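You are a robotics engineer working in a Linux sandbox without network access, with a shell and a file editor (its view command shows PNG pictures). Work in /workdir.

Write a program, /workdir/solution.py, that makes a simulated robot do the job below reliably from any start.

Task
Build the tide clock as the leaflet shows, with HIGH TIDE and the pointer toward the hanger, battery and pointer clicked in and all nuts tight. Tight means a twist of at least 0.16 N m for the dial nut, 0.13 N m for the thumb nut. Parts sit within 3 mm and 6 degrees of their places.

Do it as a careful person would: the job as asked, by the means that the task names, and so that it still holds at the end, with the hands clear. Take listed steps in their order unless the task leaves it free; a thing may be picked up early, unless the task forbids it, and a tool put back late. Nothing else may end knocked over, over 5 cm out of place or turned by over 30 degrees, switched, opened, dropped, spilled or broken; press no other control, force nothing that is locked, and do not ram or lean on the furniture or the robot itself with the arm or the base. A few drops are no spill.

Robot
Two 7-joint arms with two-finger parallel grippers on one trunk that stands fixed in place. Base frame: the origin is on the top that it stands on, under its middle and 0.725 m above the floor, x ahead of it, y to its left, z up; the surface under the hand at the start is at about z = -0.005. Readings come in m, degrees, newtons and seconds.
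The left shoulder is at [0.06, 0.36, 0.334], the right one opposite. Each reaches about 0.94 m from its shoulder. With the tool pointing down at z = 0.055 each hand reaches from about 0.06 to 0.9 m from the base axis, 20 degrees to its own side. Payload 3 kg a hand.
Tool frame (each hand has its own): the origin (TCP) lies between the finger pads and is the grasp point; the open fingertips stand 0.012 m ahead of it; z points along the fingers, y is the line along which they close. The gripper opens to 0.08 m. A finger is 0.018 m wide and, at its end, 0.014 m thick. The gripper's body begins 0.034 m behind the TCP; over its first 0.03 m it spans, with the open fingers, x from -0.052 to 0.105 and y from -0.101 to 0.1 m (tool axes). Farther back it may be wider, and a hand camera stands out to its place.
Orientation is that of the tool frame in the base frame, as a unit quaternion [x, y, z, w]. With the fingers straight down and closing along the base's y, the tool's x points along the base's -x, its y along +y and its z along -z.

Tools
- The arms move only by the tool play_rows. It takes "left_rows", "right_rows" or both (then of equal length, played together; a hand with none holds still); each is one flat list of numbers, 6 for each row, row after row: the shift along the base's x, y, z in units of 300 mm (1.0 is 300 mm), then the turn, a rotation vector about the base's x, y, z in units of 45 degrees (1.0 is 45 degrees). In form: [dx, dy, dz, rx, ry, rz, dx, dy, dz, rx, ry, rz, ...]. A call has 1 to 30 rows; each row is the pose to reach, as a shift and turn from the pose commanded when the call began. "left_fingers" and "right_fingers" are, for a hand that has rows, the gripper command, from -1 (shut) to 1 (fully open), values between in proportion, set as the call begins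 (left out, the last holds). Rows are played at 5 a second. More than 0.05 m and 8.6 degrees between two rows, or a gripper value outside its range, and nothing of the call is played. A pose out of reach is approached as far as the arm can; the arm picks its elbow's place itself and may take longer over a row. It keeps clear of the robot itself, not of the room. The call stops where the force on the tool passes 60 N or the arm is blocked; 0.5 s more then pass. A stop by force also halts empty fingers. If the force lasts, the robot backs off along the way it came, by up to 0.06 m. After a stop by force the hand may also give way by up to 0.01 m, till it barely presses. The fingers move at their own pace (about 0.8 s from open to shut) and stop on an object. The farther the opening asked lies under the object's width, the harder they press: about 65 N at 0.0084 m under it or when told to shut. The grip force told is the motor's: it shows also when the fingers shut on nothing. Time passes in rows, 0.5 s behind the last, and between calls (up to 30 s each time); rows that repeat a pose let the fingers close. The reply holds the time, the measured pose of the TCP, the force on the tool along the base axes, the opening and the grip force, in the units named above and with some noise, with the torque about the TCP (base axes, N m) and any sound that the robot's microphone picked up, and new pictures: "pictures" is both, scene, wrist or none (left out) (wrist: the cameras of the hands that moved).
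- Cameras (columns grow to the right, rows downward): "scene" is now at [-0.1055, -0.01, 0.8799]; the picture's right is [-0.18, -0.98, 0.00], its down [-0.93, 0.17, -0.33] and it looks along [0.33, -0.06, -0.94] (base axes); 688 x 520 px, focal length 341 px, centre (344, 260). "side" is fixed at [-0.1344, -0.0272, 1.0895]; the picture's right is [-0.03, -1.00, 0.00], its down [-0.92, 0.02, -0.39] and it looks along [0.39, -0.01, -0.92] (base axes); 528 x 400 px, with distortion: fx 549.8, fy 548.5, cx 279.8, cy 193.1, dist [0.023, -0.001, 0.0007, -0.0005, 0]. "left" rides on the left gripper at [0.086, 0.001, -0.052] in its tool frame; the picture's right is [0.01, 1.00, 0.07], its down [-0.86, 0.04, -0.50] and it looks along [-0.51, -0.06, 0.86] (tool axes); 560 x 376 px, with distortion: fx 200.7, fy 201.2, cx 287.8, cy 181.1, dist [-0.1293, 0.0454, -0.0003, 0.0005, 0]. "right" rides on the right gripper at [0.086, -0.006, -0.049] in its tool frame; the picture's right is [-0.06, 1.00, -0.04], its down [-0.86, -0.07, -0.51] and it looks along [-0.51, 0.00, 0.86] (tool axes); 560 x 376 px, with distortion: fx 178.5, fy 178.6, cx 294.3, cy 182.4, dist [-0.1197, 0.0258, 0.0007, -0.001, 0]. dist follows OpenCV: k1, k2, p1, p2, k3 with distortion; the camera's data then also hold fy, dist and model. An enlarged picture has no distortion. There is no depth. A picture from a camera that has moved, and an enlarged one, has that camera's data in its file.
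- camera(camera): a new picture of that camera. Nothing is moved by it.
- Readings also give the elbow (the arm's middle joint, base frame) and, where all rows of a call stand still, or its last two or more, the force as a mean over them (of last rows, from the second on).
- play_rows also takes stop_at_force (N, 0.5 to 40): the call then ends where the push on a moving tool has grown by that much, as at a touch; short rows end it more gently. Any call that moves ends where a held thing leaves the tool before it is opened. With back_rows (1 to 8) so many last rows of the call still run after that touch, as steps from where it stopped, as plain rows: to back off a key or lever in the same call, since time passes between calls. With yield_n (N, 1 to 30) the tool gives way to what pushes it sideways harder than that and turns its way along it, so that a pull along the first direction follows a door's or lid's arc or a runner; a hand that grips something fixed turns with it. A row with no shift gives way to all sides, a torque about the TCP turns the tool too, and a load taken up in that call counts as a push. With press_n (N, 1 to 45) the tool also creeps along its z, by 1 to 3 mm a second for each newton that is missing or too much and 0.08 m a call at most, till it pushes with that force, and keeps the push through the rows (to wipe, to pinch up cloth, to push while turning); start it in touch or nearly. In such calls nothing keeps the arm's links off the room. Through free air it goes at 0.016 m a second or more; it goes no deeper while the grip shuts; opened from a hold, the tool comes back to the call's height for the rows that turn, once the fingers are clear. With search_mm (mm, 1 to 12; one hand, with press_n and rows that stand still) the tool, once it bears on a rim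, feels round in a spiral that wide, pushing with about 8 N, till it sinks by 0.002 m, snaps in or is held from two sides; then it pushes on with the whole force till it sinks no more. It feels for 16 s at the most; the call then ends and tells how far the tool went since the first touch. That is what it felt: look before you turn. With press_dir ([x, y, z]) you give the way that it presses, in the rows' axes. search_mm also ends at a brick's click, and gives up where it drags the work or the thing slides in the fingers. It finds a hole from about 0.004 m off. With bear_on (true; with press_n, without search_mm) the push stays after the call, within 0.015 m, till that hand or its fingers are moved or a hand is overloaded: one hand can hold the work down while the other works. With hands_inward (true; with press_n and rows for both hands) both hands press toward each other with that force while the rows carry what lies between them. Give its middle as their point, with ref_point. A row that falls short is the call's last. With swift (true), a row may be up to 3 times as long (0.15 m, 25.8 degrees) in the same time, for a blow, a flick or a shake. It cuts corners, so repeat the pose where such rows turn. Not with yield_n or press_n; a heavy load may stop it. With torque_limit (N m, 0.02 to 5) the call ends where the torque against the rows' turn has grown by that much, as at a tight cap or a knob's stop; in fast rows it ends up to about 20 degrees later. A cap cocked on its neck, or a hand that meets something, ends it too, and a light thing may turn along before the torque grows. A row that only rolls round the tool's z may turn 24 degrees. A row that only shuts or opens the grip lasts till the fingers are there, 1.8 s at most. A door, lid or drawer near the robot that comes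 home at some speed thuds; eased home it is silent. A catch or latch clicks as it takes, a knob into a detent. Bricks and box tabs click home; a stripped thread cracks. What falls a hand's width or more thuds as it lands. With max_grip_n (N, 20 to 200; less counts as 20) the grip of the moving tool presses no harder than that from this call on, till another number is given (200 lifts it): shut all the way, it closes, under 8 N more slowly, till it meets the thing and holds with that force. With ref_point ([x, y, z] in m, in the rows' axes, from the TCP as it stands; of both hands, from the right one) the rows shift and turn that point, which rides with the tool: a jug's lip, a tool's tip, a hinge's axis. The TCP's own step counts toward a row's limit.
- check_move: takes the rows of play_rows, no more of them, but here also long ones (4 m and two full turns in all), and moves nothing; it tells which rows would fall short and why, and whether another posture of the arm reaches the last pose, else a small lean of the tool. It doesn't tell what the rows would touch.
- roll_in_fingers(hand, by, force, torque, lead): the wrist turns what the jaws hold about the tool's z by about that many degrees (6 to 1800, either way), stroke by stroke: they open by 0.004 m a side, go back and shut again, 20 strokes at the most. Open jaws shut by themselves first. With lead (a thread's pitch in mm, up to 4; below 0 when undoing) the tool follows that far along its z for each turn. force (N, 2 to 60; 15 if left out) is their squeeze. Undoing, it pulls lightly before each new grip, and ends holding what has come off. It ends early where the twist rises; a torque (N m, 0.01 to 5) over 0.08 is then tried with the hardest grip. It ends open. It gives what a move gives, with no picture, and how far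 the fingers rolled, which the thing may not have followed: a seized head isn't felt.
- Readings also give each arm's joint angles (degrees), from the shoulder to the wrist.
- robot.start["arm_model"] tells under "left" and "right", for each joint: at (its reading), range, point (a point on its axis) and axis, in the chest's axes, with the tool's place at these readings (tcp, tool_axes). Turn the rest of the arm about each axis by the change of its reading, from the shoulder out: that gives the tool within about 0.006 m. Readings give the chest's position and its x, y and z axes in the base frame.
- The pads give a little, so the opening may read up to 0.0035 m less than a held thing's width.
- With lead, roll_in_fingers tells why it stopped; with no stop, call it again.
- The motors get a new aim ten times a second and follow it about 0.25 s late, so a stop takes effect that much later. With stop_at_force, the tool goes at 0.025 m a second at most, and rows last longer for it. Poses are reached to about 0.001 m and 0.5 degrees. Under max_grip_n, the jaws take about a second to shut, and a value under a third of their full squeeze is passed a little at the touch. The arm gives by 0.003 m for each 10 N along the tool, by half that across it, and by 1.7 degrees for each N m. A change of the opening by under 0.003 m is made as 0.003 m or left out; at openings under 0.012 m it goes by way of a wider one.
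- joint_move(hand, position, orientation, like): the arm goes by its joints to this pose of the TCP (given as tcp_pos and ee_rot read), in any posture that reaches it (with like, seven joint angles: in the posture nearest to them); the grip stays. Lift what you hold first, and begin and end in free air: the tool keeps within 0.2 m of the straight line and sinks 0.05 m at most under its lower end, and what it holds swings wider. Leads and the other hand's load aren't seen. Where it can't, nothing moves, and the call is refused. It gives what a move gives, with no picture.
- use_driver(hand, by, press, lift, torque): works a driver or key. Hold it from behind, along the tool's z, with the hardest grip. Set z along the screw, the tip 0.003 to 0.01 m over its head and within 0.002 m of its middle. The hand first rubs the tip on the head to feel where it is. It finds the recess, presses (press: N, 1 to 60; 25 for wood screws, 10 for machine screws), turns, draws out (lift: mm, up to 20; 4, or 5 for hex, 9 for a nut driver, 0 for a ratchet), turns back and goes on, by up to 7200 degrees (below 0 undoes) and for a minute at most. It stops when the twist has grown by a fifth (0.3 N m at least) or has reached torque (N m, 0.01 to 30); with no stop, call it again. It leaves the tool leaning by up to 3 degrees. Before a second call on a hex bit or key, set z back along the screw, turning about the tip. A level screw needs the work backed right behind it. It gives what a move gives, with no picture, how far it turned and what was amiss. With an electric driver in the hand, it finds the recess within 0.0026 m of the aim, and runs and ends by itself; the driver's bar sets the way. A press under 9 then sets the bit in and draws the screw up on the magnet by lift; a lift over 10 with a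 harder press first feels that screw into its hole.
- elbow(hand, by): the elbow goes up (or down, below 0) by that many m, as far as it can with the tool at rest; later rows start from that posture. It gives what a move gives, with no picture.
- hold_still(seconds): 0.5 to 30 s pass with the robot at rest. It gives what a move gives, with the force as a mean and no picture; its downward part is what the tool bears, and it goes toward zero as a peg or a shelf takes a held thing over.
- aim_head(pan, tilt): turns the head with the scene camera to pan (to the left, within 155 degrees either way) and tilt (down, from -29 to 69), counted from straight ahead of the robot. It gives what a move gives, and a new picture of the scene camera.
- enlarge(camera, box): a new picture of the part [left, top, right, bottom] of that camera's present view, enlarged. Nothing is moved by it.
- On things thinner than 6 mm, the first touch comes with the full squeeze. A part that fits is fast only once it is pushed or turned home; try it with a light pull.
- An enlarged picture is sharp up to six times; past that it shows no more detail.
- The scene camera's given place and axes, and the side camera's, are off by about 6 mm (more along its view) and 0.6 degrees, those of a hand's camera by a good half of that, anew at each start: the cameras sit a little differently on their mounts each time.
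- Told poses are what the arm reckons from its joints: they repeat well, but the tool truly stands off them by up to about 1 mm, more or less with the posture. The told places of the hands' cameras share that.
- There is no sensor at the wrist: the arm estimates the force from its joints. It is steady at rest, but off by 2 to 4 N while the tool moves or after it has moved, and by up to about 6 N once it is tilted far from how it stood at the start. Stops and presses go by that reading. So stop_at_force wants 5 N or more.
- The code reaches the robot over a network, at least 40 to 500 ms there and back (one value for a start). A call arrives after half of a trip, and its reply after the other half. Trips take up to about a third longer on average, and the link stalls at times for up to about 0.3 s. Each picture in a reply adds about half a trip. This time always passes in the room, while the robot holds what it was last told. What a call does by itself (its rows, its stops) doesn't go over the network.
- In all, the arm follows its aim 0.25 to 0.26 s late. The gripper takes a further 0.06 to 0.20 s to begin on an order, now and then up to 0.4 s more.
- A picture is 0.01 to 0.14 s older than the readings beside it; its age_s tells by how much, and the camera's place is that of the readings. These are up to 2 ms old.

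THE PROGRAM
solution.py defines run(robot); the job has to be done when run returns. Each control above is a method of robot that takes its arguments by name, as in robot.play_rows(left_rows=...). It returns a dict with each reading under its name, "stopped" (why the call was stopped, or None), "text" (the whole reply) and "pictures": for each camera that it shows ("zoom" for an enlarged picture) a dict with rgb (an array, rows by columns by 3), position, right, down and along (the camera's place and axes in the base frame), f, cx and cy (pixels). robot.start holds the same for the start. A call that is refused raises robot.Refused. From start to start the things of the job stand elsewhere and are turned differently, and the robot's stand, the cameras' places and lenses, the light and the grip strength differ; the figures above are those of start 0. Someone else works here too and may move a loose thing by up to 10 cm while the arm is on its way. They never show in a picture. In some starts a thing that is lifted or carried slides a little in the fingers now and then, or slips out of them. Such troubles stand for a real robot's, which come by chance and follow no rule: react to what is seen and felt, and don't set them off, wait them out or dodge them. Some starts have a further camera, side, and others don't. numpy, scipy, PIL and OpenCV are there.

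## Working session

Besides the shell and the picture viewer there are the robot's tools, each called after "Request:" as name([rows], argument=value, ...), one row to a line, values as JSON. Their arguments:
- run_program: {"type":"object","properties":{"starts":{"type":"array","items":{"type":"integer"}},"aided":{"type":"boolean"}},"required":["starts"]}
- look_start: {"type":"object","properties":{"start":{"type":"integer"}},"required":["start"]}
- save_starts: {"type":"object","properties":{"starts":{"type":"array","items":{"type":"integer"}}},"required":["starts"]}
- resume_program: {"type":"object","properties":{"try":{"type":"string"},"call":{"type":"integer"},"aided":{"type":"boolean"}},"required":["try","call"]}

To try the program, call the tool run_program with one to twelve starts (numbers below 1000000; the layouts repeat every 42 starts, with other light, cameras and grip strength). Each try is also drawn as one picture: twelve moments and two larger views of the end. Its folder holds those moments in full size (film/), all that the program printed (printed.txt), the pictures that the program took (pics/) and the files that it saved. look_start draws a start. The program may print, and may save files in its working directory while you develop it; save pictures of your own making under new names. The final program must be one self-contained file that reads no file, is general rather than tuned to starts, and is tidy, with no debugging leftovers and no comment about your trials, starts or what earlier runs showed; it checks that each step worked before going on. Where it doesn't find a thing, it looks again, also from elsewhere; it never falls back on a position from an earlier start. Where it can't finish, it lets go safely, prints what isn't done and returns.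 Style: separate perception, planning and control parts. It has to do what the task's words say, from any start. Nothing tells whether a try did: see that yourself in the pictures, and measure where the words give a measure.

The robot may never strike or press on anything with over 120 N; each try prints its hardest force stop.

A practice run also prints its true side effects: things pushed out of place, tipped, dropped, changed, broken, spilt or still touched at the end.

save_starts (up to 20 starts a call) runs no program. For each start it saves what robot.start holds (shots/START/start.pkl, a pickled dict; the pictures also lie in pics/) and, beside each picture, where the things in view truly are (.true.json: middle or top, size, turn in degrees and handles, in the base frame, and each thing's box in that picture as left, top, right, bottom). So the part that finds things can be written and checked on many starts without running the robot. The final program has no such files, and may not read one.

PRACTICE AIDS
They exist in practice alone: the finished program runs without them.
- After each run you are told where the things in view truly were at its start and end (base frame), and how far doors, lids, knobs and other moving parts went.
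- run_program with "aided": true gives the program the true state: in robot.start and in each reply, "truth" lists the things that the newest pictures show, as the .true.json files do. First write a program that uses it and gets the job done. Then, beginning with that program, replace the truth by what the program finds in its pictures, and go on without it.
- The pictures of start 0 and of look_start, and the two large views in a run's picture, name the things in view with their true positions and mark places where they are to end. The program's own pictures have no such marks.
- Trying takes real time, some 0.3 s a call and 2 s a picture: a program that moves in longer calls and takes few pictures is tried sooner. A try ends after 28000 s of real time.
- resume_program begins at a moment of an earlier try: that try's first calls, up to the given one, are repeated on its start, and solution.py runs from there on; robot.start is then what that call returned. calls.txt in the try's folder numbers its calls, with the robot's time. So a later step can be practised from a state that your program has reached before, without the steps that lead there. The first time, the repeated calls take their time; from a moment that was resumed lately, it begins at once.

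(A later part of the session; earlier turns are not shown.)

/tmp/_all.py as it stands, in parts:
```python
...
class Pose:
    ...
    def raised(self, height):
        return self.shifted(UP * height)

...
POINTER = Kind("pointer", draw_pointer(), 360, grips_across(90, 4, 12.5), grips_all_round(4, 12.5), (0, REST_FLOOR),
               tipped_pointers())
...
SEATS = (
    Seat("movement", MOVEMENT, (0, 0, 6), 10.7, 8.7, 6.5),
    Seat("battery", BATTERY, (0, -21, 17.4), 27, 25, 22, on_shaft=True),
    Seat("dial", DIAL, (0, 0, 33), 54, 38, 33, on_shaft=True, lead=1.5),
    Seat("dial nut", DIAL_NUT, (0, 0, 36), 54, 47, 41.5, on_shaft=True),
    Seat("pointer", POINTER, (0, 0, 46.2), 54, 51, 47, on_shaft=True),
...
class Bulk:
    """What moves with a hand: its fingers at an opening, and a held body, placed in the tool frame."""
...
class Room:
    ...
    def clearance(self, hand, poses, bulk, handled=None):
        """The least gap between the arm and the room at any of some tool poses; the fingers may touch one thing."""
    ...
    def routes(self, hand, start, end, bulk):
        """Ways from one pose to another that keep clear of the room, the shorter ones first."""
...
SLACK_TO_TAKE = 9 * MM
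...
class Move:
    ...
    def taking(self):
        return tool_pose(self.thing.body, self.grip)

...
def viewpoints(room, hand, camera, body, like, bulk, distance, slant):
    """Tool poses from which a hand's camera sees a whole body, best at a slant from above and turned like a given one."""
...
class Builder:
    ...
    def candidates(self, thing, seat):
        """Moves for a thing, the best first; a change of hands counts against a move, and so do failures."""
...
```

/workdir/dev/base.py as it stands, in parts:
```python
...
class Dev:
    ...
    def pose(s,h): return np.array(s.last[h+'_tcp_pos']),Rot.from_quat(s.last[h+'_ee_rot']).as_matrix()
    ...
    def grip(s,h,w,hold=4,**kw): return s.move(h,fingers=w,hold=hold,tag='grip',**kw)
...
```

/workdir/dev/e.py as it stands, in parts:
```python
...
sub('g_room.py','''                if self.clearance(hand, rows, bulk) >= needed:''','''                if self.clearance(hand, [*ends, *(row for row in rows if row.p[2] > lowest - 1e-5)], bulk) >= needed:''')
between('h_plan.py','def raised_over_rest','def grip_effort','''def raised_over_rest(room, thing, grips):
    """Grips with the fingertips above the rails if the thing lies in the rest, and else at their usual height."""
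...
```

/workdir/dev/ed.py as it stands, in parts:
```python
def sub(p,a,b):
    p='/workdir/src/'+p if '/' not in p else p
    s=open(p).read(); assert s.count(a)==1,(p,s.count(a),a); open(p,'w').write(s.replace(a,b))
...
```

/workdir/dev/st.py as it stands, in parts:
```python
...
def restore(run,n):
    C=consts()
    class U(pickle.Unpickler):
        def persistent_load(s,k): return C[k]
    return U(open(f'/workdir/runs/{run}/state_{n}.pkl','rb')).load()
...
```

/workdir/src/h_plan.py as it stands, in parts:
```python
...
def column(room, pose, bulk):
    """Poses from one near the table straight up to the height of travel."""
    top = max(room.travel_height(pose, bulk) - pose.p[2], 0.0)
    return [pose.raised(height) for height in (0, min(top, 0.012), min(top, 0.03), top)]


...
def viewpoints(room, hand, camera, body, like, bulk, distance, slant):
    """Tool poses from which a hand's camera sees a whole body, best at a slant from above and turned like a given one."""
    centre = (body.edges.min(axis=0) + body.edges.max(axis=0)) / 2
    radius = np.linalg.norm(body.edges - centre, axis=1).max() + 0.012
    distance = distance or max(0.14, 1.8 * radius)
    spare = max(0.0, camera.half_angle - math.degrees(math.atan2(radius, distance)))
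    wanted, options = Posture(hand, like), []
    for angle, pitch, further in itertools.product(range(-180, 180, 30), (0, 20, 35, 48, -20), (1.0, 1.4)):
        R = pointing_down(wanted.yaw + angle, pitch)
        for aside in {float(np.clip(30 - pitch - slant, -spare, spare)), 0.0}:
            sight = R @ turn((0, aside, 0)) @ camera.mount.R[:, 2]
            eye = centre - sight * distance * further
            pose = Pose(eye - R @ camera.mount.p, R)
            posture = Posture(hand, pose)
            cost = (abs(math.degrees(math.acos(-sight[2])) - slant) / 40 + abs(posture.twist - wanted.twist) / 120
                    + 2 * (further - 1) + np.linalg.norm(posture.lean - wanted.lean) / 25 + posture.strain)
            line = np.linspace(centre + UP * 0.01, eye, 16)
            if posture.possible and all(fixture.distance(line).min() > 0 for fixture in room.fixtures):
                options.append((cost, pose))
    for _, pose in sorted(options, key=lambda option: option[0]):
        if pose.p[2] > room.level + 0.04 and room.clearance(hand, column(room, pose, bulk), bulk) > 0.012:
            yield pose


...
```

```bash
cd /workdir/dev; ls ../runs/054_start124/state_* | tr '\n' ' '; cat > t52.py <<'EOF'
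from st import *
import time
for n in (348,363):
    B=restore('054_start124',n)[0]; room=B.room; seat=SEATS[4]
    thing=[t for t in room.loose if t.kind is POINTER][0]
    print(thing.body.pose.p, thing.body.pose.yaw)
    for mv in itertools.islice(B.candidates(thing,seat),4):
        arm=B.arms[mv.hand]
        bulk=Bulk(mv.width+SLACK_TO_TAKE)
        vs=list(itertools.islice(viewpoints(room,mv.hand,arm.camera,thing.body,mv.taking,bulk,None,0),10))
        print(mv.hand,mv.grip.yaw,mv.grip.pitch,round(mv.cost,2),len(vs),[ (v.p.round(3),round(v.yaw), bool(next(room.routes(mv.hand,arm.aim,v,bulk),None))) for v in vs[:3]])
        print('   col',[round(room.clearance(mv.hand,[mv.taking.raised(h)],bulk,thing),4) for h in (0,0.04,0.08,0.12,0.2)])
EOF
python t52.py; grep -n "def way" -A22 ../src/k_arm.py
```

```text
../runs/054_start124/state_117.pkl ../runs/054_start124/state_17.pkl ../runs/054_start124/state_179.pkl ../runs/054_start124/state_348.pkl ../runs/054_start124/state_363.pkl ../runs/054_start124/state_372.pkl ../runs/054_start124/state_381.pkl ../runs/054_start124/state_398.pkl ../runs/054_start124/state_493.pkl ../runs/054_start124/state_528.pkl ../runs/054_start124/state_72.pkl ../runs/054_start124/state_739.pkl [ 0.0175 -0.1071 -0.0017] 95.1793910190224
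left 60 51 1.28 0 []
   col [np.float64(0.0084), np.float64(0.008), np.float64(0.0091), np.float64(0.0088), np.float64(-0.0011)]
left 60 54 1.35 0 []
   col [np.float64(0.01), np.float64(0.0091), np.float64(0.0091), np.float64(0.0088), np.float64(-0.0016)]
left 60 35 1.73 0 []
   col [np.float64(0.0072), np.float64(0.0016), np.float64(0.0071), np.float64(0.0109), np.float64(0.0)]
left 225 -21 1.77 2 [(array([ 0.043, -0.107,  0.119]), 170, True), (array([ 0.06 , -0.11 ,  0.095]), 170, True)]
   col [np.float64(0.003), np.float64(0.0055), np.float64(0.0062), np.float64(0.0062), np.float64(0.0065)]
[ 0.018  -0.1079 -0.0076] 95.18516296168966
left 60 51 1.27 0 []
   col [np.float64(0.0086), np.float64(0.0082), np.float64(0.0082), np.float64(0.0086), np.float64(-0.0005)]
left 60 54 1.35 0 []
   col [np.float64(0.0097), np.float64(0.0093), np.float64(0.0093), np.float64(0.0105), np.float64(-0.001)]
left 60 57 1.42 0 []
   col [np.float64(0.0093), np.float64(0.0093), np.float64(0.0105), np.float64(0.0125), np.float64(-0.0018)]
left 60 35 1.73 0 []
   col [np.float64(0.0084), np.float64(0.0036), np.float64(0.0073), np.float64(0.0106), np.float64(0.0005)]
158:    def way(self, goal, bulk, then=()):
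159-        """Rows that lead to a pose clear of the room, if the robot can follow them and some more."""
160-        routes = itertools.islice(self.room.routes(self.hand, self.aim, goal, bulk), 6)
161-        return next((rows for rows in routes if self.reaches([*rows, *then])), None)
162-
163-    def walk(self, rows, opening=None):
164-        """Follows rows through free air, in short legs while the elbow is near a wall."""
165-        while rows:
166-            count = int(np.clip((self.elbow_room - 0.12) / 0.02, 4, 24))
167-            self.follow(rows[:count], opening)
168-            rows = rows[count:]
169-            if rows:
170-                self.raise_elbow()
171-
172-    def travel(self, goal, opening=None, then=()):
173-        """Goes to a pose by a clear way from which some more rows can be followed; tells if there was such a way."""
174-        if len(straight(self.aim.at_height(goal.p[2]), goal, 3 * MM)) > 1 or opening is not None:
175-            self.raise_elbow()
176-            bulk = replace(self.bulk, opening=max(self.opening, opening or 0))
177-            rows = self.way(goal, bulk, then)
178-            if not rows:
179-                return False
180-            above = goal.at_height(max(goal.p[2], self.room.travel_height(goal, bulk)))
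--
206:    def way_to_park(self):
207-        return next(filter(None, (self.way(place, self.bulk) for place in self.room.parking_places(self.hand))), None)
208-
209-    def park(self):
210-        """Takes the arm out of the way of the other one and of the head's view, first unwinding it if it is stuck."""
211-        if self.parked:
212-            return
213-        self.raise_elbow()
214-        rows = self.way_to_park()
215-        if not rows:
216-            self.rise(0.15)
217-            self.swing_to(Pose(self.aim.at_height(CLEAR_HEIGHT).p, pointing_down(Posture(self.hand, self.aim).swing + 180)))
218-            rows = self.way_to_park()
219-        if not rows:
220-            raise Setback(f"the {self.hand} arm finds no way to its parking place")
221-        low = sum(row.p[2] < 0.22 for row in rows)
222-        self.walk(rows[:low])
223-        for pose in reversed(rows[low:][::-4]):
224-            self.swing_to(pose)
225-        self.parked = True
226-
227-    def bear_down(self, force):
228-        """Aims so far under the tool that the arm's give presses with a force; tells whether something bears it."""
```

```bash
cd /workdir/dev; cat > e1.py <<'EOF'
from ed import *
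sub('h_plan.py','''    for _, pose in sorted(options, key=lambda option: option[0]):
        if pose.p[2] > room.level + 0.04 and room.clearance(hand, column(room, pose, bulk), bulk) > 0.012:
            yield pose
''','''    cramped = []
    for _, pose in sorted(options, key=lambda option: option[0]):
        gap = room.clearance(hand, column(room, pose, bulk), bulk) if pose.p[2] > room.level + 0.04 else 0.0
        if gap > 0.012:
            yield pose
        elif gap > 0.006:
            cramped.append(pose)
    yield from cramped
''')
EOF
python e1.py; cd ..; python build.py dev/x_log.py; cd dev; python t52.py; cat ../src/k_arm.py
```

```text
[ 0.0175 -0.1071 -0.0017] 95.1793910190224
left 60 51 1.28 10 [(array([ 0.048, -0.122,  0.04 ]), 155, True), (array([ 0.039, -0.118,  0.049]), 155, True), (array([ 0.028, -0.113,  0.048]), 155, True)]
   col [np.float64(0.0084), np.float64(0.008), np.float64(0.0091), np.float64(0.0088), np.float64(-0.0011)]
left 60 54 1.35 10 [(array([ 0.048, -0.122,  0.04 ]), 155, True), (array([ 0.039, -0.118,  0.049]), 155, True), (array([ 0.028, -0.113,  0.048]), 155, True)]
   col [np.float64(0.01), np.float64(0.0091), np.float64(0.0091), np.float64(0.0088), np.float64(-0.0016)]
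left 60 35 1.73 10 [(array([ 0.039, -0.118,  0.049]), 155, True), (array([ 0.028, -0.113,  0.048]), 155, True), (array([ 0.048, -0.122,  0.063]), 155, True)]
   col [np.float64(0.0072), np.float64(0.0016), np.float64(0.0071), np.float64(0.0109), np.float64(0.0)]
left 225 -21 1.77 6 [(array([ 0.043, -0.107,  0.119]), 170, True), (array([ 0.06 , -0.11 ,  0.095]), 170, True), (array([ 0.064, -0.125,  0.09 ]), -10, True)]
   col [np.float64(0.003), np.float64(0.0055), np.float64(0.0062), np.float64(0.0062), np.float64(0.0065)]
[ 0.018  -0.1079 -0.0076] 95.18516296168966
left 60 51 1.27 10 [(array([ 0.048, -0.123,  0.034]), 155, True), (array([ 0.039, -0.119,  0.044]), 155, True), (array([ 0.028, -0.114,  0.042]), 155, True)]
   col [np.float64(0.0086), np.float64(0.0082), np.float64(0.0082), np.float64(0.0086), np.float64(-0.0005)]
left 60 54 1.35 10 [(array([ 0.048, -0.123,  0.034]), 155, True), (array([ 0.039, -0.119,  0.044]), 155, True), (array([ 0.028, -0.114,  0.042]), 155, True)]
   col [np.float64(0.0097), np.float64(0.0093), np.float64(0.0093), np.float64(0.0105), np.float64(-0.001)]
left 60 57 1.42 10 [(array([ 0.048, -0.123,  0.034]), 155, True), (array([ 0.039, -0.119,  0.044]), 155, True), (array([ 0.028, -0.114,  0.042]), 155, True)]
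   col [np.float64(0.0093), np.float64(0.0093), np.float64(0.0105), np.float64(0.0125), np.float64(-0.0018)]
left 60 35 1.73 10 [(array([ 0.039, -0.119,  0.044]), 155, True), (array([ 0.028, -0.114,  0.042]), 155, True), (array([ 0.049, -0.123,  0.057]), 155, True)]
   col [np.float64(0.0084), np.float64(0.0036), np.float64(0.0073), np.float64(0.0106), np.float64(0.0005)]
# ======================================================================================
# Control: arms and cameras
# ======================================================================================

GIVE = vec(0.15, 0.15, 0.3) * MM  # how far an arm with its tool pointing down yields for each newton
TOUCH_FORCE, GUARD_FORCE = 6.0, 10.0
ROLL_STEP = 23.5
CLEAR_HEIGHT = 0.36


class Setback(Exception):
    """A step did not work out and may be tried again."""


class Camera:
    """A camera on a carrier. error is how it truly sits on its mount, tone how the table looks to it."""

    def __init__(self, robot, name, picture, carrier):
        self.robot, self.name = robot, name
        self.mount = carrier.inverse() @ camera_pose(picture)
        self.frame = vec(*picture["rgb"].shape[1::-1])
        self.focal, self.centre = picture["f"], vec(picture["cx"], picture["cy"])
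        self.bend = picture.get("dist", (0, 0))[:2]
        self.half_angle = math.degrees(math.atan2(min(self.centre[1], self.frame[1] - self.centre[1]), self.focal))
        self.error = NO_ERROR
        self.tone = None

    def box(self, carrier, points, margin):
        """The part of the picture that holds some points and a margin round them."""
        local = (carrier @ self.mount).local(points)
        depth = np.maximum(local[:, 2:], 0.03)
        flat = local[:, :2] / depth
        square = np.minimum((flat ** 2).sum(axis=1, keepdims=True), 2.5)
        pixels = flat * (1 + self.bend[0] * square + self.bend[1] * square ** 2) * self.focal + self.centre
        low = np.clip((pixels - margin * self.focal / depth).min(axis=0), 0, self.frame)
        high = np.clip((pixels + margin * self.focal / depth).max(axis=0), 0, self.frame)
        sides = self.frame * max(*((high - low) / self.frame), 1 / 6)
        corner = np.clip((low + high - sides) / 2, 0, self.frame - sides)
        return *corner, *(corner + sides)

    def look(self, carrier, points=None, margin=0.0, screens=()):
        box = (0, 0, *self.frame) if points is None else self.box(carrier, points, margin)
        reply = self.robot.enlarge(camera=self.name, box=[int(value) for value in box])
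        return View(reply["pictures"]["zoom"], self.error, carrier, screens)


def encode(start, poses):
    """Poses as the robot's rows, counted from a commanded pose; turns run on past half a circle."""
    rows, last = [], np.zeros(3)
    for pose in poses:
        rotvec = turn_between(start.R, pose.R)
        other = rotvec - 360 * unit(rotvec)
        last = other if np.linalg.norm(other - last) < np.linalg.norm(rotvec - last) else rotvec
        rows += [*((pose.p - start.p) / 0.3), *(last / 45)]
    return [float(value) for value in rows]


class Arm:
    """One arm with its gripper and camera. aim is the pose last commanded, pose the one last measured.

    load is the thing in the fingers, with its body placed in the tool frame.
    """

    def __init__(self, robot, hand, room):
        self.robot, self.hand, self.room = robot, hand, room
        self.wrist_range = vec(*robot.start["arm_model"][hand]["range"][-1])
        self.heard_click = False
        self.read(robot.start)
        self.aim = self.pose
        self.camera = Camera(robot, hand, robot.start["pictures"][hand], self.pose)
        self.load = None
        self.parked = False
        self.calibrated, self.calibrations = False, 0

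    def read(self, reply):
        self.pose = Pose(vec(*reply[self.hand + "_tcp_pos"]), Rotation.from_quat(reply[self.hand + "_ee_rot"]).as_matrix())
        self.elbow = vec(*reply[self.hand + "_elbow"])
        self.wrist_angle = reply[self.hand + "_joint angles"][-1]
        self.force = vec(*reply[self.hand + "_ft_force"])
        self.twist = reply[self.hand + "_ft_torque"][2]
        self.opening = reply[self.hand + "_grip_width"]
        self.heard_click |= any(line.startswith("heard") and ("snap" in line or "click" in line)
                                for line in reply["text"].splitlines())

    @property
    def bulk(self):
        return Bulk(self.opening, self.load and self.load.body)

    @property
    def fingers(self):
        return Body(draw_fingers(round(self.opening / MM)), self.pose)

    @property
    def carried(self):
        return self.load.body.at(self.pose @ self.load.body.pose)

    @property
    def elbow_room(self):
        return self.room.walls.distance(self.elbow[None], 1.0)[0]

    @property
    def roll_limits(self):
        """The least and the greatest roll, anticlockwise from above, that the wrist still allows."""
        return sorted((self.wrist_range + (8, -8) - self.wrist_angle) * np.sign(SHOULDERS[self.hand][1]))

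    def look(self, points=None, margin=0.0):
        return self.camera.look(self.pose, points, margin, [self.fingers, self.carried] if self.load else [self.fingers])

    def reaches(self, poses):
        """Whether the robot says that it can follow these rows from where it stands."""
        lowest = int(np.argmin([pose.p[2] for pose in poses]))
        picks = sorted({lowest, *np.linspace(len(poses) - 1, 0, 29).round().astype(int)})
        try:
            reply = self.robot.check_move(**{self.hand + "_rows": encode(self.aim, [poses[k] for k in picks])})
        except self.robot.Refused:
            return False
        return "fall short" not in reply["text"]

    def play(self, poses, opening=None, **options):
        """Plays one call of rows and tells why it stopped early, if it did."""
        options[self.hand + "_rows"] = encode(self.aim, poses)
        if opening is not None:
            options[self.hand + "_fingers"] = float(np.clip(opening / 0.04 - 1, -1, 1))
        reply = self.robot.play_rows(**options)
        self.read(reply)
        self.parked = False
        stopped = reply["stopped"]
        if stopped and "row's line" in stopped:
            way = unit(poses[-1].p - self.aim.p)
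            self.aim = Pose(self.aim.p + way * (way @ (self.pose.p - self.aim.p)), poses[-1].R)
        elif stopped or "out of reach" in reply["text"]:
            self.aim = self.pose
        else:
            self.aim = poses[-1]
        return stopped

    def set_fingers(self, opening):
        self.play([self.aim], opening)

    def raise_elbow(self):
        """Brings back an elbow that has drifted aside."""
        posture = Posture(self.hand, self.aim)
        aside = abs((self.elbow - posture.shoulder) @ heading(posture.swing + 90))
        if aside > (0.04 if self.elbow_room < 0.3 else 0.12):
            self.read(self.robot.elbow(hand=self.hand, by=0.3))

    def follow(self, poses, opening=None, **options):
        """Moves through free air."""
        stopped = self.play(poses, opening, **options)
        if stopped or np.linalg.norm(self.pose.p - poses[-1].p) > 0.006:
            raise Setback(f"the {self.hand} hand did not get through: {stopped or 'out of reach'}")

    def go(self, goal, opening=None):
        """Moves in a straight line; unless that is upward, slowly and ready to stop at a touch."""
        guard = {} if goal.p[2] > self.aim.p[2] + 0.002 else {"stop_at_force": GUARD_FORCE}
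        self.follow(straight(self.aim, goal, 0.025), opening, **guard)

    def way(self, goal, bulk, then=()):
        """Rows that lead to a pose clear of the room, if the robot can follow them and some more."""
        routes = itertools.islice(self.room.routes(self.hand, self.aim, goal, bulk), 6)
        return next((rows for rows in routes if self.reaches([*rows, *then])), None)

    def walk(self, rows, opening=None):
        """Follows rows through free air, in short legs while the elbow is near a wall."""
        while rows:
            count = int(np.clip((self.elbow_room - 0.12) / 0.02, 4, 24))
            self.follow(rows[:count], opening)
            rows = rows[count:]
            if rows:
                self.raise_elbow()

    def travel(self, goal, opening=None, then=()):
        """Goes to a pose by a clear way from which some more rows can be followed; tells if there was such a way."""
        if len(straight(self.aim.at_height(goal.p[2]), goal, 3 * MM)) > 1 or opening is not None:
            self.raise_elbow()
            bulk = replace(self.bulk, opening=max(self.opening, opening or 0))
            rows = self.way(goal, bulk, then)
            if not rows:
                return False
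            above = goal.at_height(max(goal.p[2], self.room.travel_height(goal, bulk)))
            while rows and flat_distance(rows[-1].p, goal.p) < 1e-5 and rows[-1].p[2] < above.p[2] - 1e-5:
                rows.pop()
            self.walk([*rows, above], opening)
        if abs(goal.p[2] - self.aim.p[2]) > 0.5 * MM:
            self.go(goal)
        return True

    def rise(self, extra=0.0):
        """Goes straight up to the height of travel, or as far as the arm can."""
        height = self.room.travel_height(self.aim, self.bulk) + extra
        stopped = height > self.aim.p[2] and self.play(straight(self.aim, self.aim.at_height(height), 0.025))
        if stopped:
            raise Setback(f"the {self.hand} hand was stopped on its way up: {stopped}")

    def swing_to(self, pose):
        """Goes a short way by the joints, to the posture with the elbow straight up."""
        posture, side = Posture(self.hand, pose), np.sign(SHOULDERS[self.hand][1])
        like = vec(-side * posture.swing, -10, 0, 121, 0, 70, side * (posture.yaw - posture.swing - 180))
        reply = self.robot.joint_move(hand=self.hand, position=pose.p.tolist(), like=like.tolist(),
                                      orientation=Rotation.from_matrix(pose.R).as_quat().tolist())
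        self.read(reply)
        self.aim = self.pose if reply["stopped"] else pose
        if reply["stopped"]:
            raise Setback(f"the {self.hand} arm did not get through: {reply['stopped']}")

    def way_to_park(self):
        return next(filter(None, (self.way(place, self.bulk) for place in self.room.parking_places(self.hand))), None)

    def park(self):
        """Takes the arm out of the way of the other one and of the head's view, first unwinding it if it is stuck."""
        if self.parked:
            return
        self.raise_elbow()
        rows = self.way_to_park()
        if not rows:
            self.rise(0.15)
            self.swing_to(Pose(self.aim.at_height(CLEAR_HEIGHT).p, pointing_down(Posture(self.hand, self.aim).swing + 180)))
            rows = self.way_to_park()
        if not rows:
            raise Setback(f"the {self.hand} arm finds no way to its parking place")
        low = sum(row.p[2] < 0.22 for row in rows)
        self.walk(rows[:low])
        for pose in reversed(rows[low:][::-4]):
            self.swing_to(pose)
        self.parked = True

    def bear_down(self, force):
        """Aims so far under the tool that the arm's give presses with a force; tells whether something bears it."""
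        depth = force * GIVE[2]
        self.play(straight(self.aim, self.aim.at_height(self.pose.p[2] - depth), 2 * MM))
        return self.pose.p[2] - self.aim.p[2] > 0.55 * depth

    def push(self, force, unloaded):
        """Shifts the aim until the tool pushes with a force, counted from the reading that it gave unloaded.

        A folded arm misreads forces, so the aim stays near to where the arm's give alone would make that push.
        """
        start, give = self.pose.p, force * GIVE
        leeway = 0.3 * np.abs(give) + 0.9 * MM
        for _ in range(3):
            missing = force - (unloaded - self.force)
            missing[np.abs(missing) < 3] = 0
            lead = np.clip(self.aim.p - self.pose.p + np.clip(missing, -25, 25) * GIVE, give - leeway, give + leeway)
            aim = Pose(self.pose.p + lead, self.aim.R)
            if np.linalg.norm(aim.p - self.aim.p) < 0.3 * MM or np.linalg.norm(self.pose.p - start) > 1.5 * MM:
                return
            if self.play(straight(self.aim, aim, 2 * MM)):
                return

    def ease_off(self):
        """Takes the push off the tool, so that it does not spring forward when it lets go."""
        if np.linalg.norm(self.aim.p - self.pose.p) > 5 * MM:
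            self.play([Pose(self.pose.p, self.aim.R)])
        self.play([Pose(self.pose.p, self.aim.R)])

    def feel_down(self, z, step=1.5 * MM):
        """Lowers the tool gently toward a height, and tells whether it came to bear on something."""
        for _ in range(12):
            if self.aim.p[2] < z + 0.1 * MM:
                return False
            stopped = self.play(straight(self.aim, self.aim.at_height(z), step)[:30], stop_at_force=TOUCH_FORCE)
            if stopped and "force" not in stopped:
                raise Setback(f"the {self.hand} hand was stopped on its way down: {stopped}")
            if (stopped or self.pose.p[2] > self.aim.p[2] + 0.8 * MM) and self.bear_down(TOUCH_FORCE):
                return True
        raise Setback(f"the {self.hand} hand cannot get low enough")

    def roll(self, angle, opening=None, end=None):
        """Rolls the upright tool, anticlockwise from above; it may open first, and go on to a point afterwards."""
        count = max(math.ceil(abs(angle) / ROLL_STEP), 1)
        rows = [self.aim.nudged(vec(0, 0, 0, 0, 0, angle * (k + 1) / count)) for k in range(count)]
        stopped = self.play([self.aim, self.aim, *rows, Pose(end, rows[-1].R)] if opening else rows, opening)
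        if stopped:
            raise Setback(f"the {self.hand} hand was stopped while turning: {stopped}")
```

View /workdir/runs/054_start126/film.png

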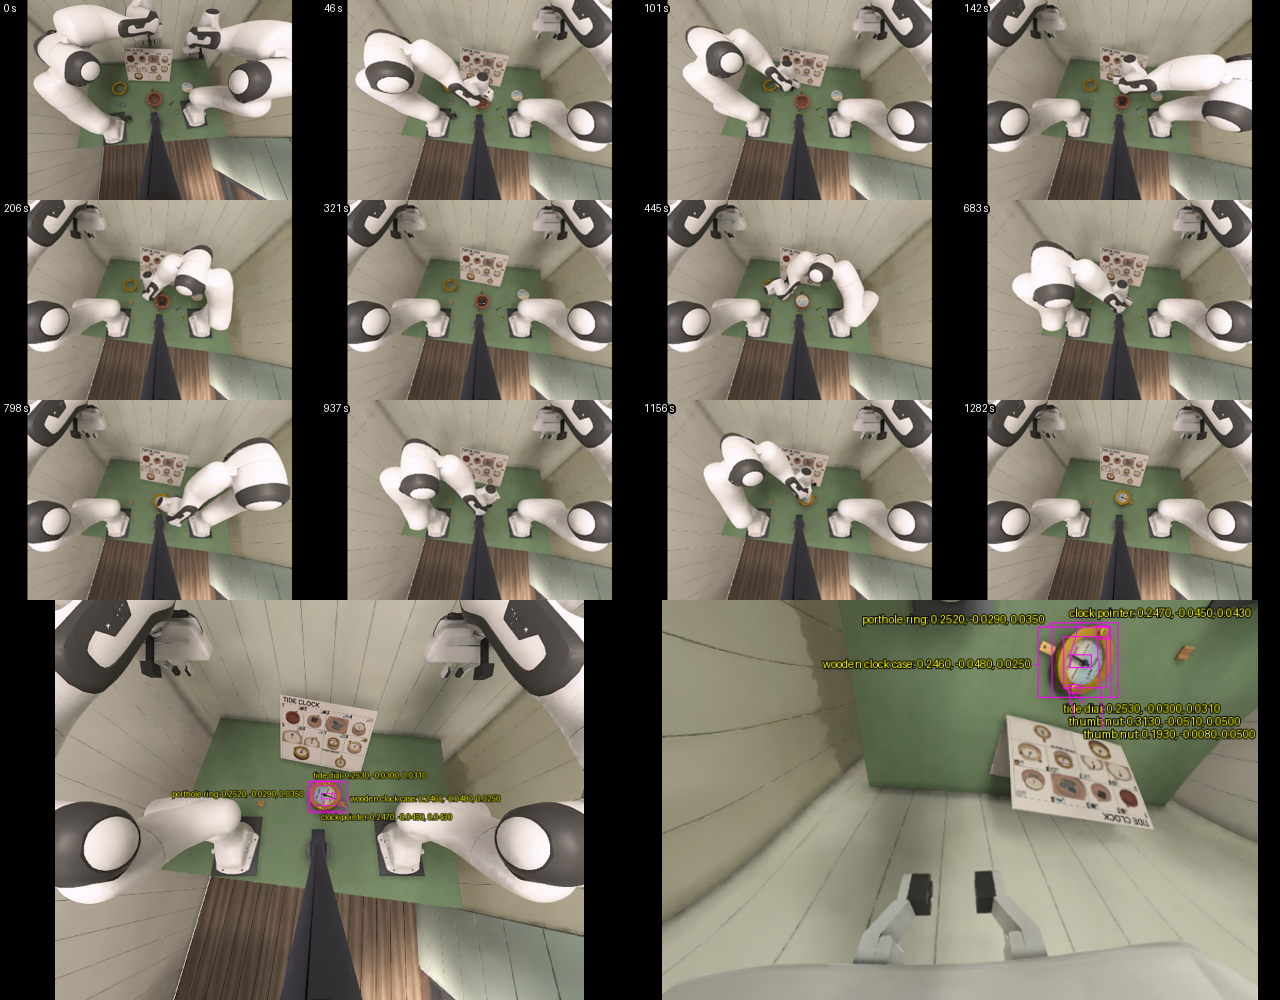

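```bash
cd /workdir; grep -n "inspect\|tighten\|>> fit_part" runs/054_start126/log.txt | cut -c1-170; ./lg 054_start126 205 222 | cut -c1-170 | head -30; ./lg 054_start113 155 166 | cut -c1-170
```

```text
28: 16   10 >> fit_part movement  real52
151: 98  127   inspect movement [221.6 -28.6 0.9] yaw-89.6 d [0.1 0.1 0.2] sc0.75 n178 ERR[-0.1 0.3 0.9] y-0.6
152: 98  127 >> fit_part battery  real184
294:197  261   inspect battery [201.1 -26.2 12.0] yaw-89.0 d [-0.2 -0.1 -0.3] sc0.76 n93 ERR[-0.9 1.8 0.5] y0.0 truetilt11
295:197  261 >> fit_part dial  real342
354:238  309 >> fit_part dial  real397
451:296  386   inspect dial [222.7 -28.8 26.0] yaw-87.8 d [-0.2 0.1 -0.7] sc0.78 n187 ERR[0.7 0.2 1.0] y0.2
452:296  386 >> fit_part dial nut  real489
848:490  605 >> tighten dial nut real826
892:508  619   = tighten True
906:517  625   inspect dial nut [218.8 -21.7 29.4] yaw-125.3 d [-0.0 0.0 -0.1] sc0.73 n86 ERR[0.8 -0.7 1.4]
907:517  625 >> fit_part pointer  real868
1054:613  722   inspect pointer [216.8 -20.8 38.5] yaw-125.9 d [0.3 0.0 -0.4] sc0.83 n143 ERR[0.5 -0.0 1.5] y0.1
1055:613  722 >> fit_part ring  real1003
1113:649  761   inspect ring [216.8 -19.6 26.6] yaw-125.4 d [-0.2 -0.4 -1.1] sc0.69 n272 ERR[0.8 0.4 0.6] y-0.4
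1114:649  761 >> fit_part first thumb nut  real1053
1676:905 1024 >> tighten first thumb nut real1601
1757:947 1066   = tighten True
1771:956 1071   inspect thumb nut [186.8 -79.9 45.7] yaw-165.3 d [-0.0 0.1 0.6] sc0.72 n85 ERR[-0.2 0.1 2.7]
1772:956 1071 >> fit_part second thumb nut  real1736
2134:1111 1238 >> tighten second thumb nut real2154
2179:1135 1264   = tighten True
2194:1145 1271   inspect thumb nut [312.1 -51.0 45.6] yaw160.9 d [-0.6 0.1 0.4] sc0.66 n90 ERR[-0.9 -0.0 1.6]
207  274 >> study  dial    real352
211  281   find_again True dial [289.3 -372.8 -3.7] yaw95.6 sc0.84 ERR[0.3 0.2 1.3] y-0.4
213  281   move left clock [ 53.3 -30.8   5. ] 240 pitch 0.0 cost1.08
213  281 >> take  dial   real359
218  292   triangulate dial [289.4 -372.8 -4.3] yaw95.5 d [0.0 0.0 -0.6] sc0.49 n361 ERR[-9.6 63.2 0.7] y0.5
218  292   triangulate dial [289.3 -372.7 -4.2] yaw95.5 d [-0.1 0.1 0.0] sc0.09 n173 ERR[-9.7 63.3 0.8] y0.5
218  292 PRINT Setback: the dial is no longer under the hand
218  292 >> free_hands  real367
221  294 >> survey  real369
155  194 >> study  dial    real248
158  200   find_again True dial [371.5 376.2 -5.6] yaw-105.0 sc0.87 ERR[0.5 0.2 0.4] y1.0
160  200   move right clock [ 53.3 -30.8   5. ] 420 pitch 0.0 cost1.22
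160  200 >> take  dial   real254
164  206   triangulate dial [371.5 376.1 -5.1] yaw-105.0 d [-0.0 -0.1 0.5] sc0.51 n364 ERR[-9.5 -60.9 0.9] y1.0
164  206   triangulate dial [371.5 376.1 -5.1] yaw-105.0 d [-0.0 -0.0 0.0] sc0.09 n176 ERR[-9.5 -60.9 0.9] y1.0
164  206 PRINT Setback: the dial is no longer under the hand
164  206 >> free_hands  real259
```

```bash
cd /workdir; cat dev/x_log.py; wc dev/hooks.py; sed -n 1,60p dev/hooks.py
```

```text
_run=run
def run(robot):
    import sys; sys.path.insert(0,'/workdir/dev')
    import hooks
    hooks.go(globals(),robot,_run)
 117  571 8181 dev/hooks.py
import sys,time,pickle,traceback,os,numpy as np,cv2
SKIP=('left_','right_','chest','head','clock','left joints','right joints')
def go(G,robot,main,stop_on_setback=False):
    log=open('log.txt','w',buffering=1); t0=time.time(); N=[0]; TR={}; depth=[0]; clock=[0]; out=sys.stdout
    def L(*a): print('%3d %4.0f'%(N[0],clock[0]),*a,file=log)
    G['L']=L; G['TR']=TR; G['N']=N
    def P(*a): L('PRINT',*a); print('[%d]'%N[0],*a,file=out)
    G['print']=P
    f3=lambda v,k=1000:'['+' '.join('%.1f'%(x*k) for x in v)+']'
    class Proxy:
        start=robot.start; Refused=robot.Refused
        def __reduce__(s): return (int,())
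        def __getattr__(s,name):
            def call(**kw):
                N[0]+=1
                if N[0]>2600 or time.time()-t0>5400: raise RuntimeError('dev limit')
                try: o=getattr(robot,name)(**kw)
                except robot.Refused as e: L('  . REFUSED',name,e); raise
                clock[0]=o.get('clock',clock[0])
                if o.get('truth') is not None: TR[N[0]]=o['truth']
                h=kw.get('hand') or next((h for h in('left','right') if h+'_rows' in kw),None)
                ex=' | '.join(l for l in o['text'].split('\n') if not l.startswith(SKIP)).replace("the force on the tool changed by as much as was asked; the commanded pose now lies on the row's line, as far along as the tool got",'FORCE')
                if name=='check_move': L('  . check',h,'ok' if 'every row' in ex else ex[:260])
                elif h: L('  .',name[:5],h[0],len(kw.get(h+'_rows',()))//6,f3(o[h+'_tcp_pos']),'F',f3(o[h+'_ft_force'],1),'Tz',o[h+'_ft_torque'][2],'w%.1f'%(o[h+'_grip_width']*1e3),'q',np.round(o[h+'_joint angles']).astype(int).tolist(),ex[:200])
                else: L('  .',name,kw.get('camera',''))
                return o
            return call
    fits=[]; _fit=G['fit']
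    def fit(body,views,free,screens=(),*a,**k):
        F=_fit(body,views,free,screens,*a,**k); fits.append((F,views,list(screens),body)); return F
    G['fit']=fit; _best=G['best_fit']
    def best_fit(*a,**k):
        i=len(fits); F=_best(*a,**k); fits[i:]=[x for x in fits[i:] if x[0] is F]; return F
    G['best_fit']=best_fit
    _look=G['Camera'].look
    def look(s,*a,**k): v=_look(s,*a,**k); v.n=N[0]; return v
    G['Camera'].look=look
    OFF={'case':('wooden clock case',-21),'movement':('clock movement',4),'dial':('tide dial',0),'ring':('porthole ring',0),'battery':('clock battery',0),'dial nut':('dial nut',0),'pointer':('clock pointer',-17),'thumb nut':('thumb nut',0)}
    def kindname(b): return next((k.name for k in G['KINDS'] if any(l.shape is b.shape for l in (k,*k.tipped))),'leaflet' if b.shape is G['LEAFLET'] else 'case')
    def err(b,n=None):
        name=kindname(b)
        if name not in OFF or not TR: return ''
        T=[t for k in ([n] if n in TR else sorted(TR)[-5:]) for t in TR[k] if t['name']==OFF[name][0]]
        if not T: return 'no-truth'
        d=lambda t:b.pose.p-np.array([*(np.array(t['centre'])+G['heading'](t['yaw']+90)*OFF[name][1]*b.size*.001)[:2],t['centre'][2]-.007*b.size if name=='battery' else t['foot_top_z'][0]])
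        t=min(T,key=lambda t:np.linalg.norm(d(t))); sym=0 if 'nut' in name else 180 if name=='ring' else 360
        return 'ERR'+f3(d(t))+(' y%.1f'%G['wrap'](b.pose.yaw-t['yaw'],sym) if sym else '')+(' truetilt%d'%t['tilt'] if t['tilt'] else '')
    G['err']=err
    def show(b): return '%s %s yaw%.1f'%(kindname(b)+''.join('*%d'%i for k in G['KINDS'] for i,l in enumerate(k.tipped) if l.shape is b.shape),f3(b.pose.p),b.pose.yaw)+(' tilt%.1f'%b.pose.tilt if b.pose.tilt>0.01 else '')
    def save(tag,F):
        os.makedirs('ov',exist_ok=True); ims={}
        for f,views,screens,_ in F:
            for v in views:
                im=ims.setdefault(getattr(v,'n',0),cv2.resize(v.rgb,None,fx=1.5,fy=1.5,interpolation=cv2.INTER_CUBIC))
                t=G['Trace'](f.body,v,screens)
                if len(t.index):
                    for p,q in zip(t.pixels,t.nearest_edges(.0003)[1]):
                        c=((p+0.5)*1.5-0.5)*16; cv2.circle(im,(int(c[0]),int(c[1])),18,(0,255,0) if q>0.4 else (255,0,255),-1,cv2.LINE_AA,4)
        for n,im in ims.items(): cv2.imwrite('ov_%03d_%s.jpg'%(n,tag),im[...,::-1],[1,88])
    def hook(owner,name,mode):
```

```bash
cd /workdir; cat src/a_head.py src/b_shape.py
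```

```text
"""Builds the tide clock: movement, battery, dial, dial nut, pointer, ring and two thumb nuts.

The file has five parts: geometry, part models, perception, planning, and control with the job.
Lengths are in metres, except in the part models, which are drawn in millimetres at nominal size.
"""
import itertools
import math
from collections import Counter
from copy import copy
from dataclasses import dataclass, field, replace
from functools import cached_property, lru_cache

import cv2
import numpy as np
from scipy.spatial.transform import Rotation

MM = 0.001
HANDS = ("left", "right")
UP = np.array([0.0, 0.0, 1.0])


# ======================================================================================
# Geometry
# ======================================================================================

def vec(*values):
    return np.array(values, float)


def unit(v):
    return v / np.maximum(np.linalg.norm(v, axis=-1, keepdims=True), 1e-12)


def wrap(angle, period=360.0):
    return (angle + period / 2) % period - period / 2


def turn(rotvec):
    """Rotation matrix of a rotation vector in degrees."""
    return cv2.Rodrigues(np.radians(np.asarray(rotvec, float)))[0]


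def turn_between(start, end):
    """Rotation vector in degrees, in base axes, that takes one orientation to another."""
    return Rotation.from_matrix(end @ start.T).as_rotvec(degrees=True)


def heading(angle):
    return vec(math.cos(math.radians(angle)), math.sin(math.radians(angle)), 0)


def bearing(v):
    return math.degrees(math.atan2(v[1], v[0]))


def flat_distance(a, b):
    return math.hypot(a[0] - b[0], a[1] - b[1])


def pointing_down(yaw, pitch=0.0):
    """Tool orientation with its x axis at a heading, then pitched about the closing line."""
    return turn((0, 0, yaw)) @ np.diag([1.0, -1.0, -1.0]) @ turn((0, pitch, 0))


@dataclass
class Pose:
    p: np.ndarray
    R: np.ndarray = field(default_factory=lambda: np.eye(3))

    @staticmethod
    def upright(p, yaw=0.0):
        return Pose(np.array(p, float), turn((0, 0, yaw)))

    @property
    def yaw(self):
        return bearing(self.R[:, 0])

    @property
    def tilt(self):
        return math.degrees(math.acos(np.clip(self.R[2, 2], -1, 1)))

    def __matmul__(self, other):
        return Pose(self.p + self.R @ other.p, self.R @ other.R)

    def inverse(self):
        return Pose(-self.R.T @ self.p, self.R.T)

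    def apply(self, points):
        return np.asarray(points, float) @ self.R.T + self.p

    def local(self, points):
        return (np.asarray(points, float) - self.p) @ self.R

    def shifted(self, offset):
        return Pose(self.p + offset, self.R)

    def raised(self, height):
        return self.shifted(UP * height)

    def at_height(self, z):
        return self.raised(z - self.p[2])

    def nudged(self, step):
        """Shifted by step[:3] and turned about its own origin by step[3:6], in base axes."""
        return Pose(self.p + step[:3], turn(step[3:6]) @ self.R)

    def toward(self, other, share):
        return self.nudged(share * np.r_[other.p - self.p, turn_between(self.R, other.R)])


# ======================================================================================
# Part models
# ======================================================================================

def around(radius, z, count=12):
    a = (np.arange(count) + 0.5) * 2 * np.pi / count
    return np.c_[radius * np.cos(a), radius * np.sin(a), np.full(count, z)]


def lattice(xs, ys, zs):
    return np.stack(np.meshgrid(xs, ys, zs, indexing="ij"), axis=-1).reshape(-1, 3).astype(float)


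def patch(centre, span, spacing):
    ticks = np.arange(-span, span + spacing / 2, spacing)
    return lattice(ticks, ticks, 0) + centre


class Shape:
    """The drawing of a thing: samples of its edges and round outlines, of its colours, and its solids.

    Telling edges are the few that set the thing apart from a turned or a similar one.
    """

    def __init__(self):
        self.points = np.zeros((0, 3))
        self.tangents = np.zeros((0, 3))
        self.offsets = np.zeros(0)
        self.telling = np.zeros(0, bool)
        self.tubes = []
        self.boxes = []
        self.paints = []

    def _add(self, points, tangents, offset, telling):
        self.points = np.vstack([self.points, points])
        self.tangents = np.vstack([self.tangents, np.broadcast_to(tangents, points.shape)])
        self.offsets = np.r_[self.offsets, np.broadcast_to(offset, len(points))]
        self.telling = np.r_[self.telling, np.broadcast_to(telling, len(points))]
        return self

    def circle(self, radius, z, count, at=(0, 0), telling=False):
        return self._add(around(radius, z, count) + (*at, 0), np.cross(UP, around(1, 0, count)), 0.0, telling)

    def hoop(self, radius, centre, count):
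        """A circle about the x axis."""
        spokes = np.roll(around(1, 0, count), 1, axis=1)
        return self._add(radius * spokes + centre, np.cross((1, 0, 0), spokes), 0.0, False)

    def line(self, a, b, count, offset=0.0, telling=False):
        a, b = vec(*a), vec(*b)
        return self._add(a + np.outer((np.arange(count) + 0.5) / count, b - a), unit(b - a), offset, telling)

    def rod(self, a, b, radius, count, telling=False):
        """Both flanks of a cylinder, which lie wherever the line of sight grazes it."""
        return self.line(a, b, count, radius, telling).line(a, b, count, -radius, telling)

    def ball(self, radius, z, count):
        """The outline of a ball on the z axis."""
        return self._add(np.tile(UP * z, (count, 1)), around(1, 0, count), radius, False)

    def tube(self, inner, outer, low, high, at=(0, 0)):
        self.tubes.append((at[0], at[1], inner, outer, low, high))
        return self

    def box(self, corner, opposite):
        self.boxes.append((np.minimum(corner, opposite), np.maximum(corner, opposite)))
        return self

    def barrel(self, radius, low, high, z):
        """A solid cylinder along the x axis, at a height."""
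        for wide, tall in radius * np.array([(0.9, 0.36), (0.69, 0.69), (0.36, 0.9)]):
            self.box((low, -wide, z - tall), (high, wide, z + tall))
        return self

    def paint(self, colour, *points):
        """Notes where a colour shows. The first two paints of a shape must hold however it is turned."""
        self.paints.append((colour, np.vstack(points)))
        return self

    def join(self, other, offset=(0, 0, 0), yaw=0.0):
        """Takes in the solids and, as plain ones, the edges of another shape, which may be turned by a few degrees."""
        pose, (x, y, z) = Pose.upright(offset, yaw), offset
        self.tubes += [(a + x, b + y, inner, outer, low + z, high + z) for a, b, inner, outer, low, high in other.tubes]
        self.boxes += [(low + offset, high + offset) for low, high in other.boxes]
        return self._add(pose.apply(other.points), other.tangents @ pose.R.T, other.offsets, False)

    def outline(self, eye):
        return self.points + unit(np.cross(self.tangents, eye - self.points)) * self.offsets[:, None]

    @cached_property
    def radius(self):
        return max([math.hypot(a, b) + outer for a, b, _, outer, _, _ in self.tubes]
                   + [math.hypot(*np.maximum(-low, high)[:2]) for low, high in self.boxes])

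    @cached_property
    def height(self):
        return max([tube[5] for tube in self.tubes] + [high[2] for _, high in self.boxes])

    @property
    def paint_height(self):
        return self.paints[0][1][:, 2].mean()

    @cached_property
    def chunks(self):
        """The solids as the corners of convex pieces."""
        pieces = [lattice(*zip(low, high)) for low, high in self.boxes]
        for a, b, inner, outer, low, high in self.tubes:
            rims = np.array([around(r, z, 24) + (a, b, 0) for r in (inner, outer) for z in (low, high)])
            pieces += [rims[:, [k - 1, k]] for k in range(24)] if inner else [rims]
        return [piece.reshape(-1, 3) for piece in pieces]

    def distance(self, points, horizon):
        """A lower bound of each point's distance from the solids, below 0 inside; rough beyond the horizon."""
        result = np.maximum(np.hypot(points[..., 0], points[..., 1]) - self.radius, points[..., 2] - self.height)
        near = result < horizon
        if near.any():
            x, y, z = points[near].T
            gaps = []
            for a, b, inner, outer, low, high in self.tubes:
                r = np.hypot(x - a, y - b)
                gaps.append(np.max([r - outer, inner - r if inner else r - outer, low - z, z - high], axis=0))
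            for low, high in self.boxes:
                gaps.append(np.max([low[0] - x, x - high[0], low[1] - y, y - high[1], low[2] - z, z - high[2]], axis=0))
            result[near] = np.min(gaps, axis=0)
        return result

    def hides(self, points, eye):
        """Which points have a solid between them and the eye."""
        ray = eye - points
        ray = np.where(np.abs(ray) < 1e-9, 1e-9, ray)
        start = 0.8 / np.linalg.norm(ray, axis=1)
        hidden = np.zeros(len(points), bool)
        for low, high in self.boxes:
            a, b = (low - points) / ray, (high - points) / ray
            hidden |= np.maximum(np.minimum(a, b).max(axis=1), start) < np.minimum(np.maximum(a, b).min(axis=1), 1)
        square = (ray[:, :2] ** 2).sum(axis=1)
        for x, y, inner, outer, low, high in self.tubes:
            nearest = (((x, y) - points[:, :2]) * ray[:, :2]).sum(axis=1) / square
            miss = ((points[:, :2] - (x, y) + nearest[:, None] * ray[:, :2]) ** 2).sum(axis=1)
            bore, whole = (np.sqrt(np.maximum(radius ** 2 - miss, 0) / square) for radius in (inner, outer))
            a, b = (low - points[:, 2]) / ray[:, 2], (high - points[:, 2]) / ray[:, 2]
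            enters = np.max([np.minimum(a, b), nearest - whole, start], axis=0)
            leaves = np.minimum(np.minimum(np.maximum(a, b), nearest + whole), 1)
            hidden |= (enters < leaves) & ((enters < nearest - bore) | (leaves > nearest + bore))
        return hidden


@dataclass(eq=False)
class Body:
    """A shape at a place in the room; size is its scale against the nominal drawing."""
    shape: Shape
    pose: Pose
    size: float = 1.0

    def to_room(self, points):
        return self.pose.apply(np.asarray(points, float) * (self.size * MM))

    def to_drawing(self, points):
        return self.pose.local(points) / (self.size * MM)

    def distance(self, points, horizon=0.04):
        return self.shape.distance(self.to_drawing(points), horizon / MM) * (self.size * MM)

    @property
    def edges(self):
        return self.to_room(self.shape.points)

    @property
    def radius(self):
        return self.shape.radius * self.size * MM

    @property
    def top(self):
        return max(self.pose.p[2] + self.shape.height * self.size * MM, self.edges[:, 2].max())

    def at(self, pose):
        return Body(self.shape, pose, self.size)

    def nudged(self, step, pivot=None):
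        """Shifted by step[:3], turned by step[3:6] about a point or else its origin, and grown by step[6]."""
        lever = np.zeros(3) if pivot is None else self.pose.p - pivot
        return Body(self.shape, self.pose.nudged(step).shifted(turn(step[3:6]) @ lever - lever), self.size + step[6])

    def swung(self, angle, pivot=None, axis=UP):
        return self.nudged(np.r_[0, 0, 0, angle * axis, 0], pivot)

    def shifted(self, offset):
        return self.at(self.pose.shifted(offset))

    def at_height(self, z):
        return self.at(self.pose.at_height(z))
```

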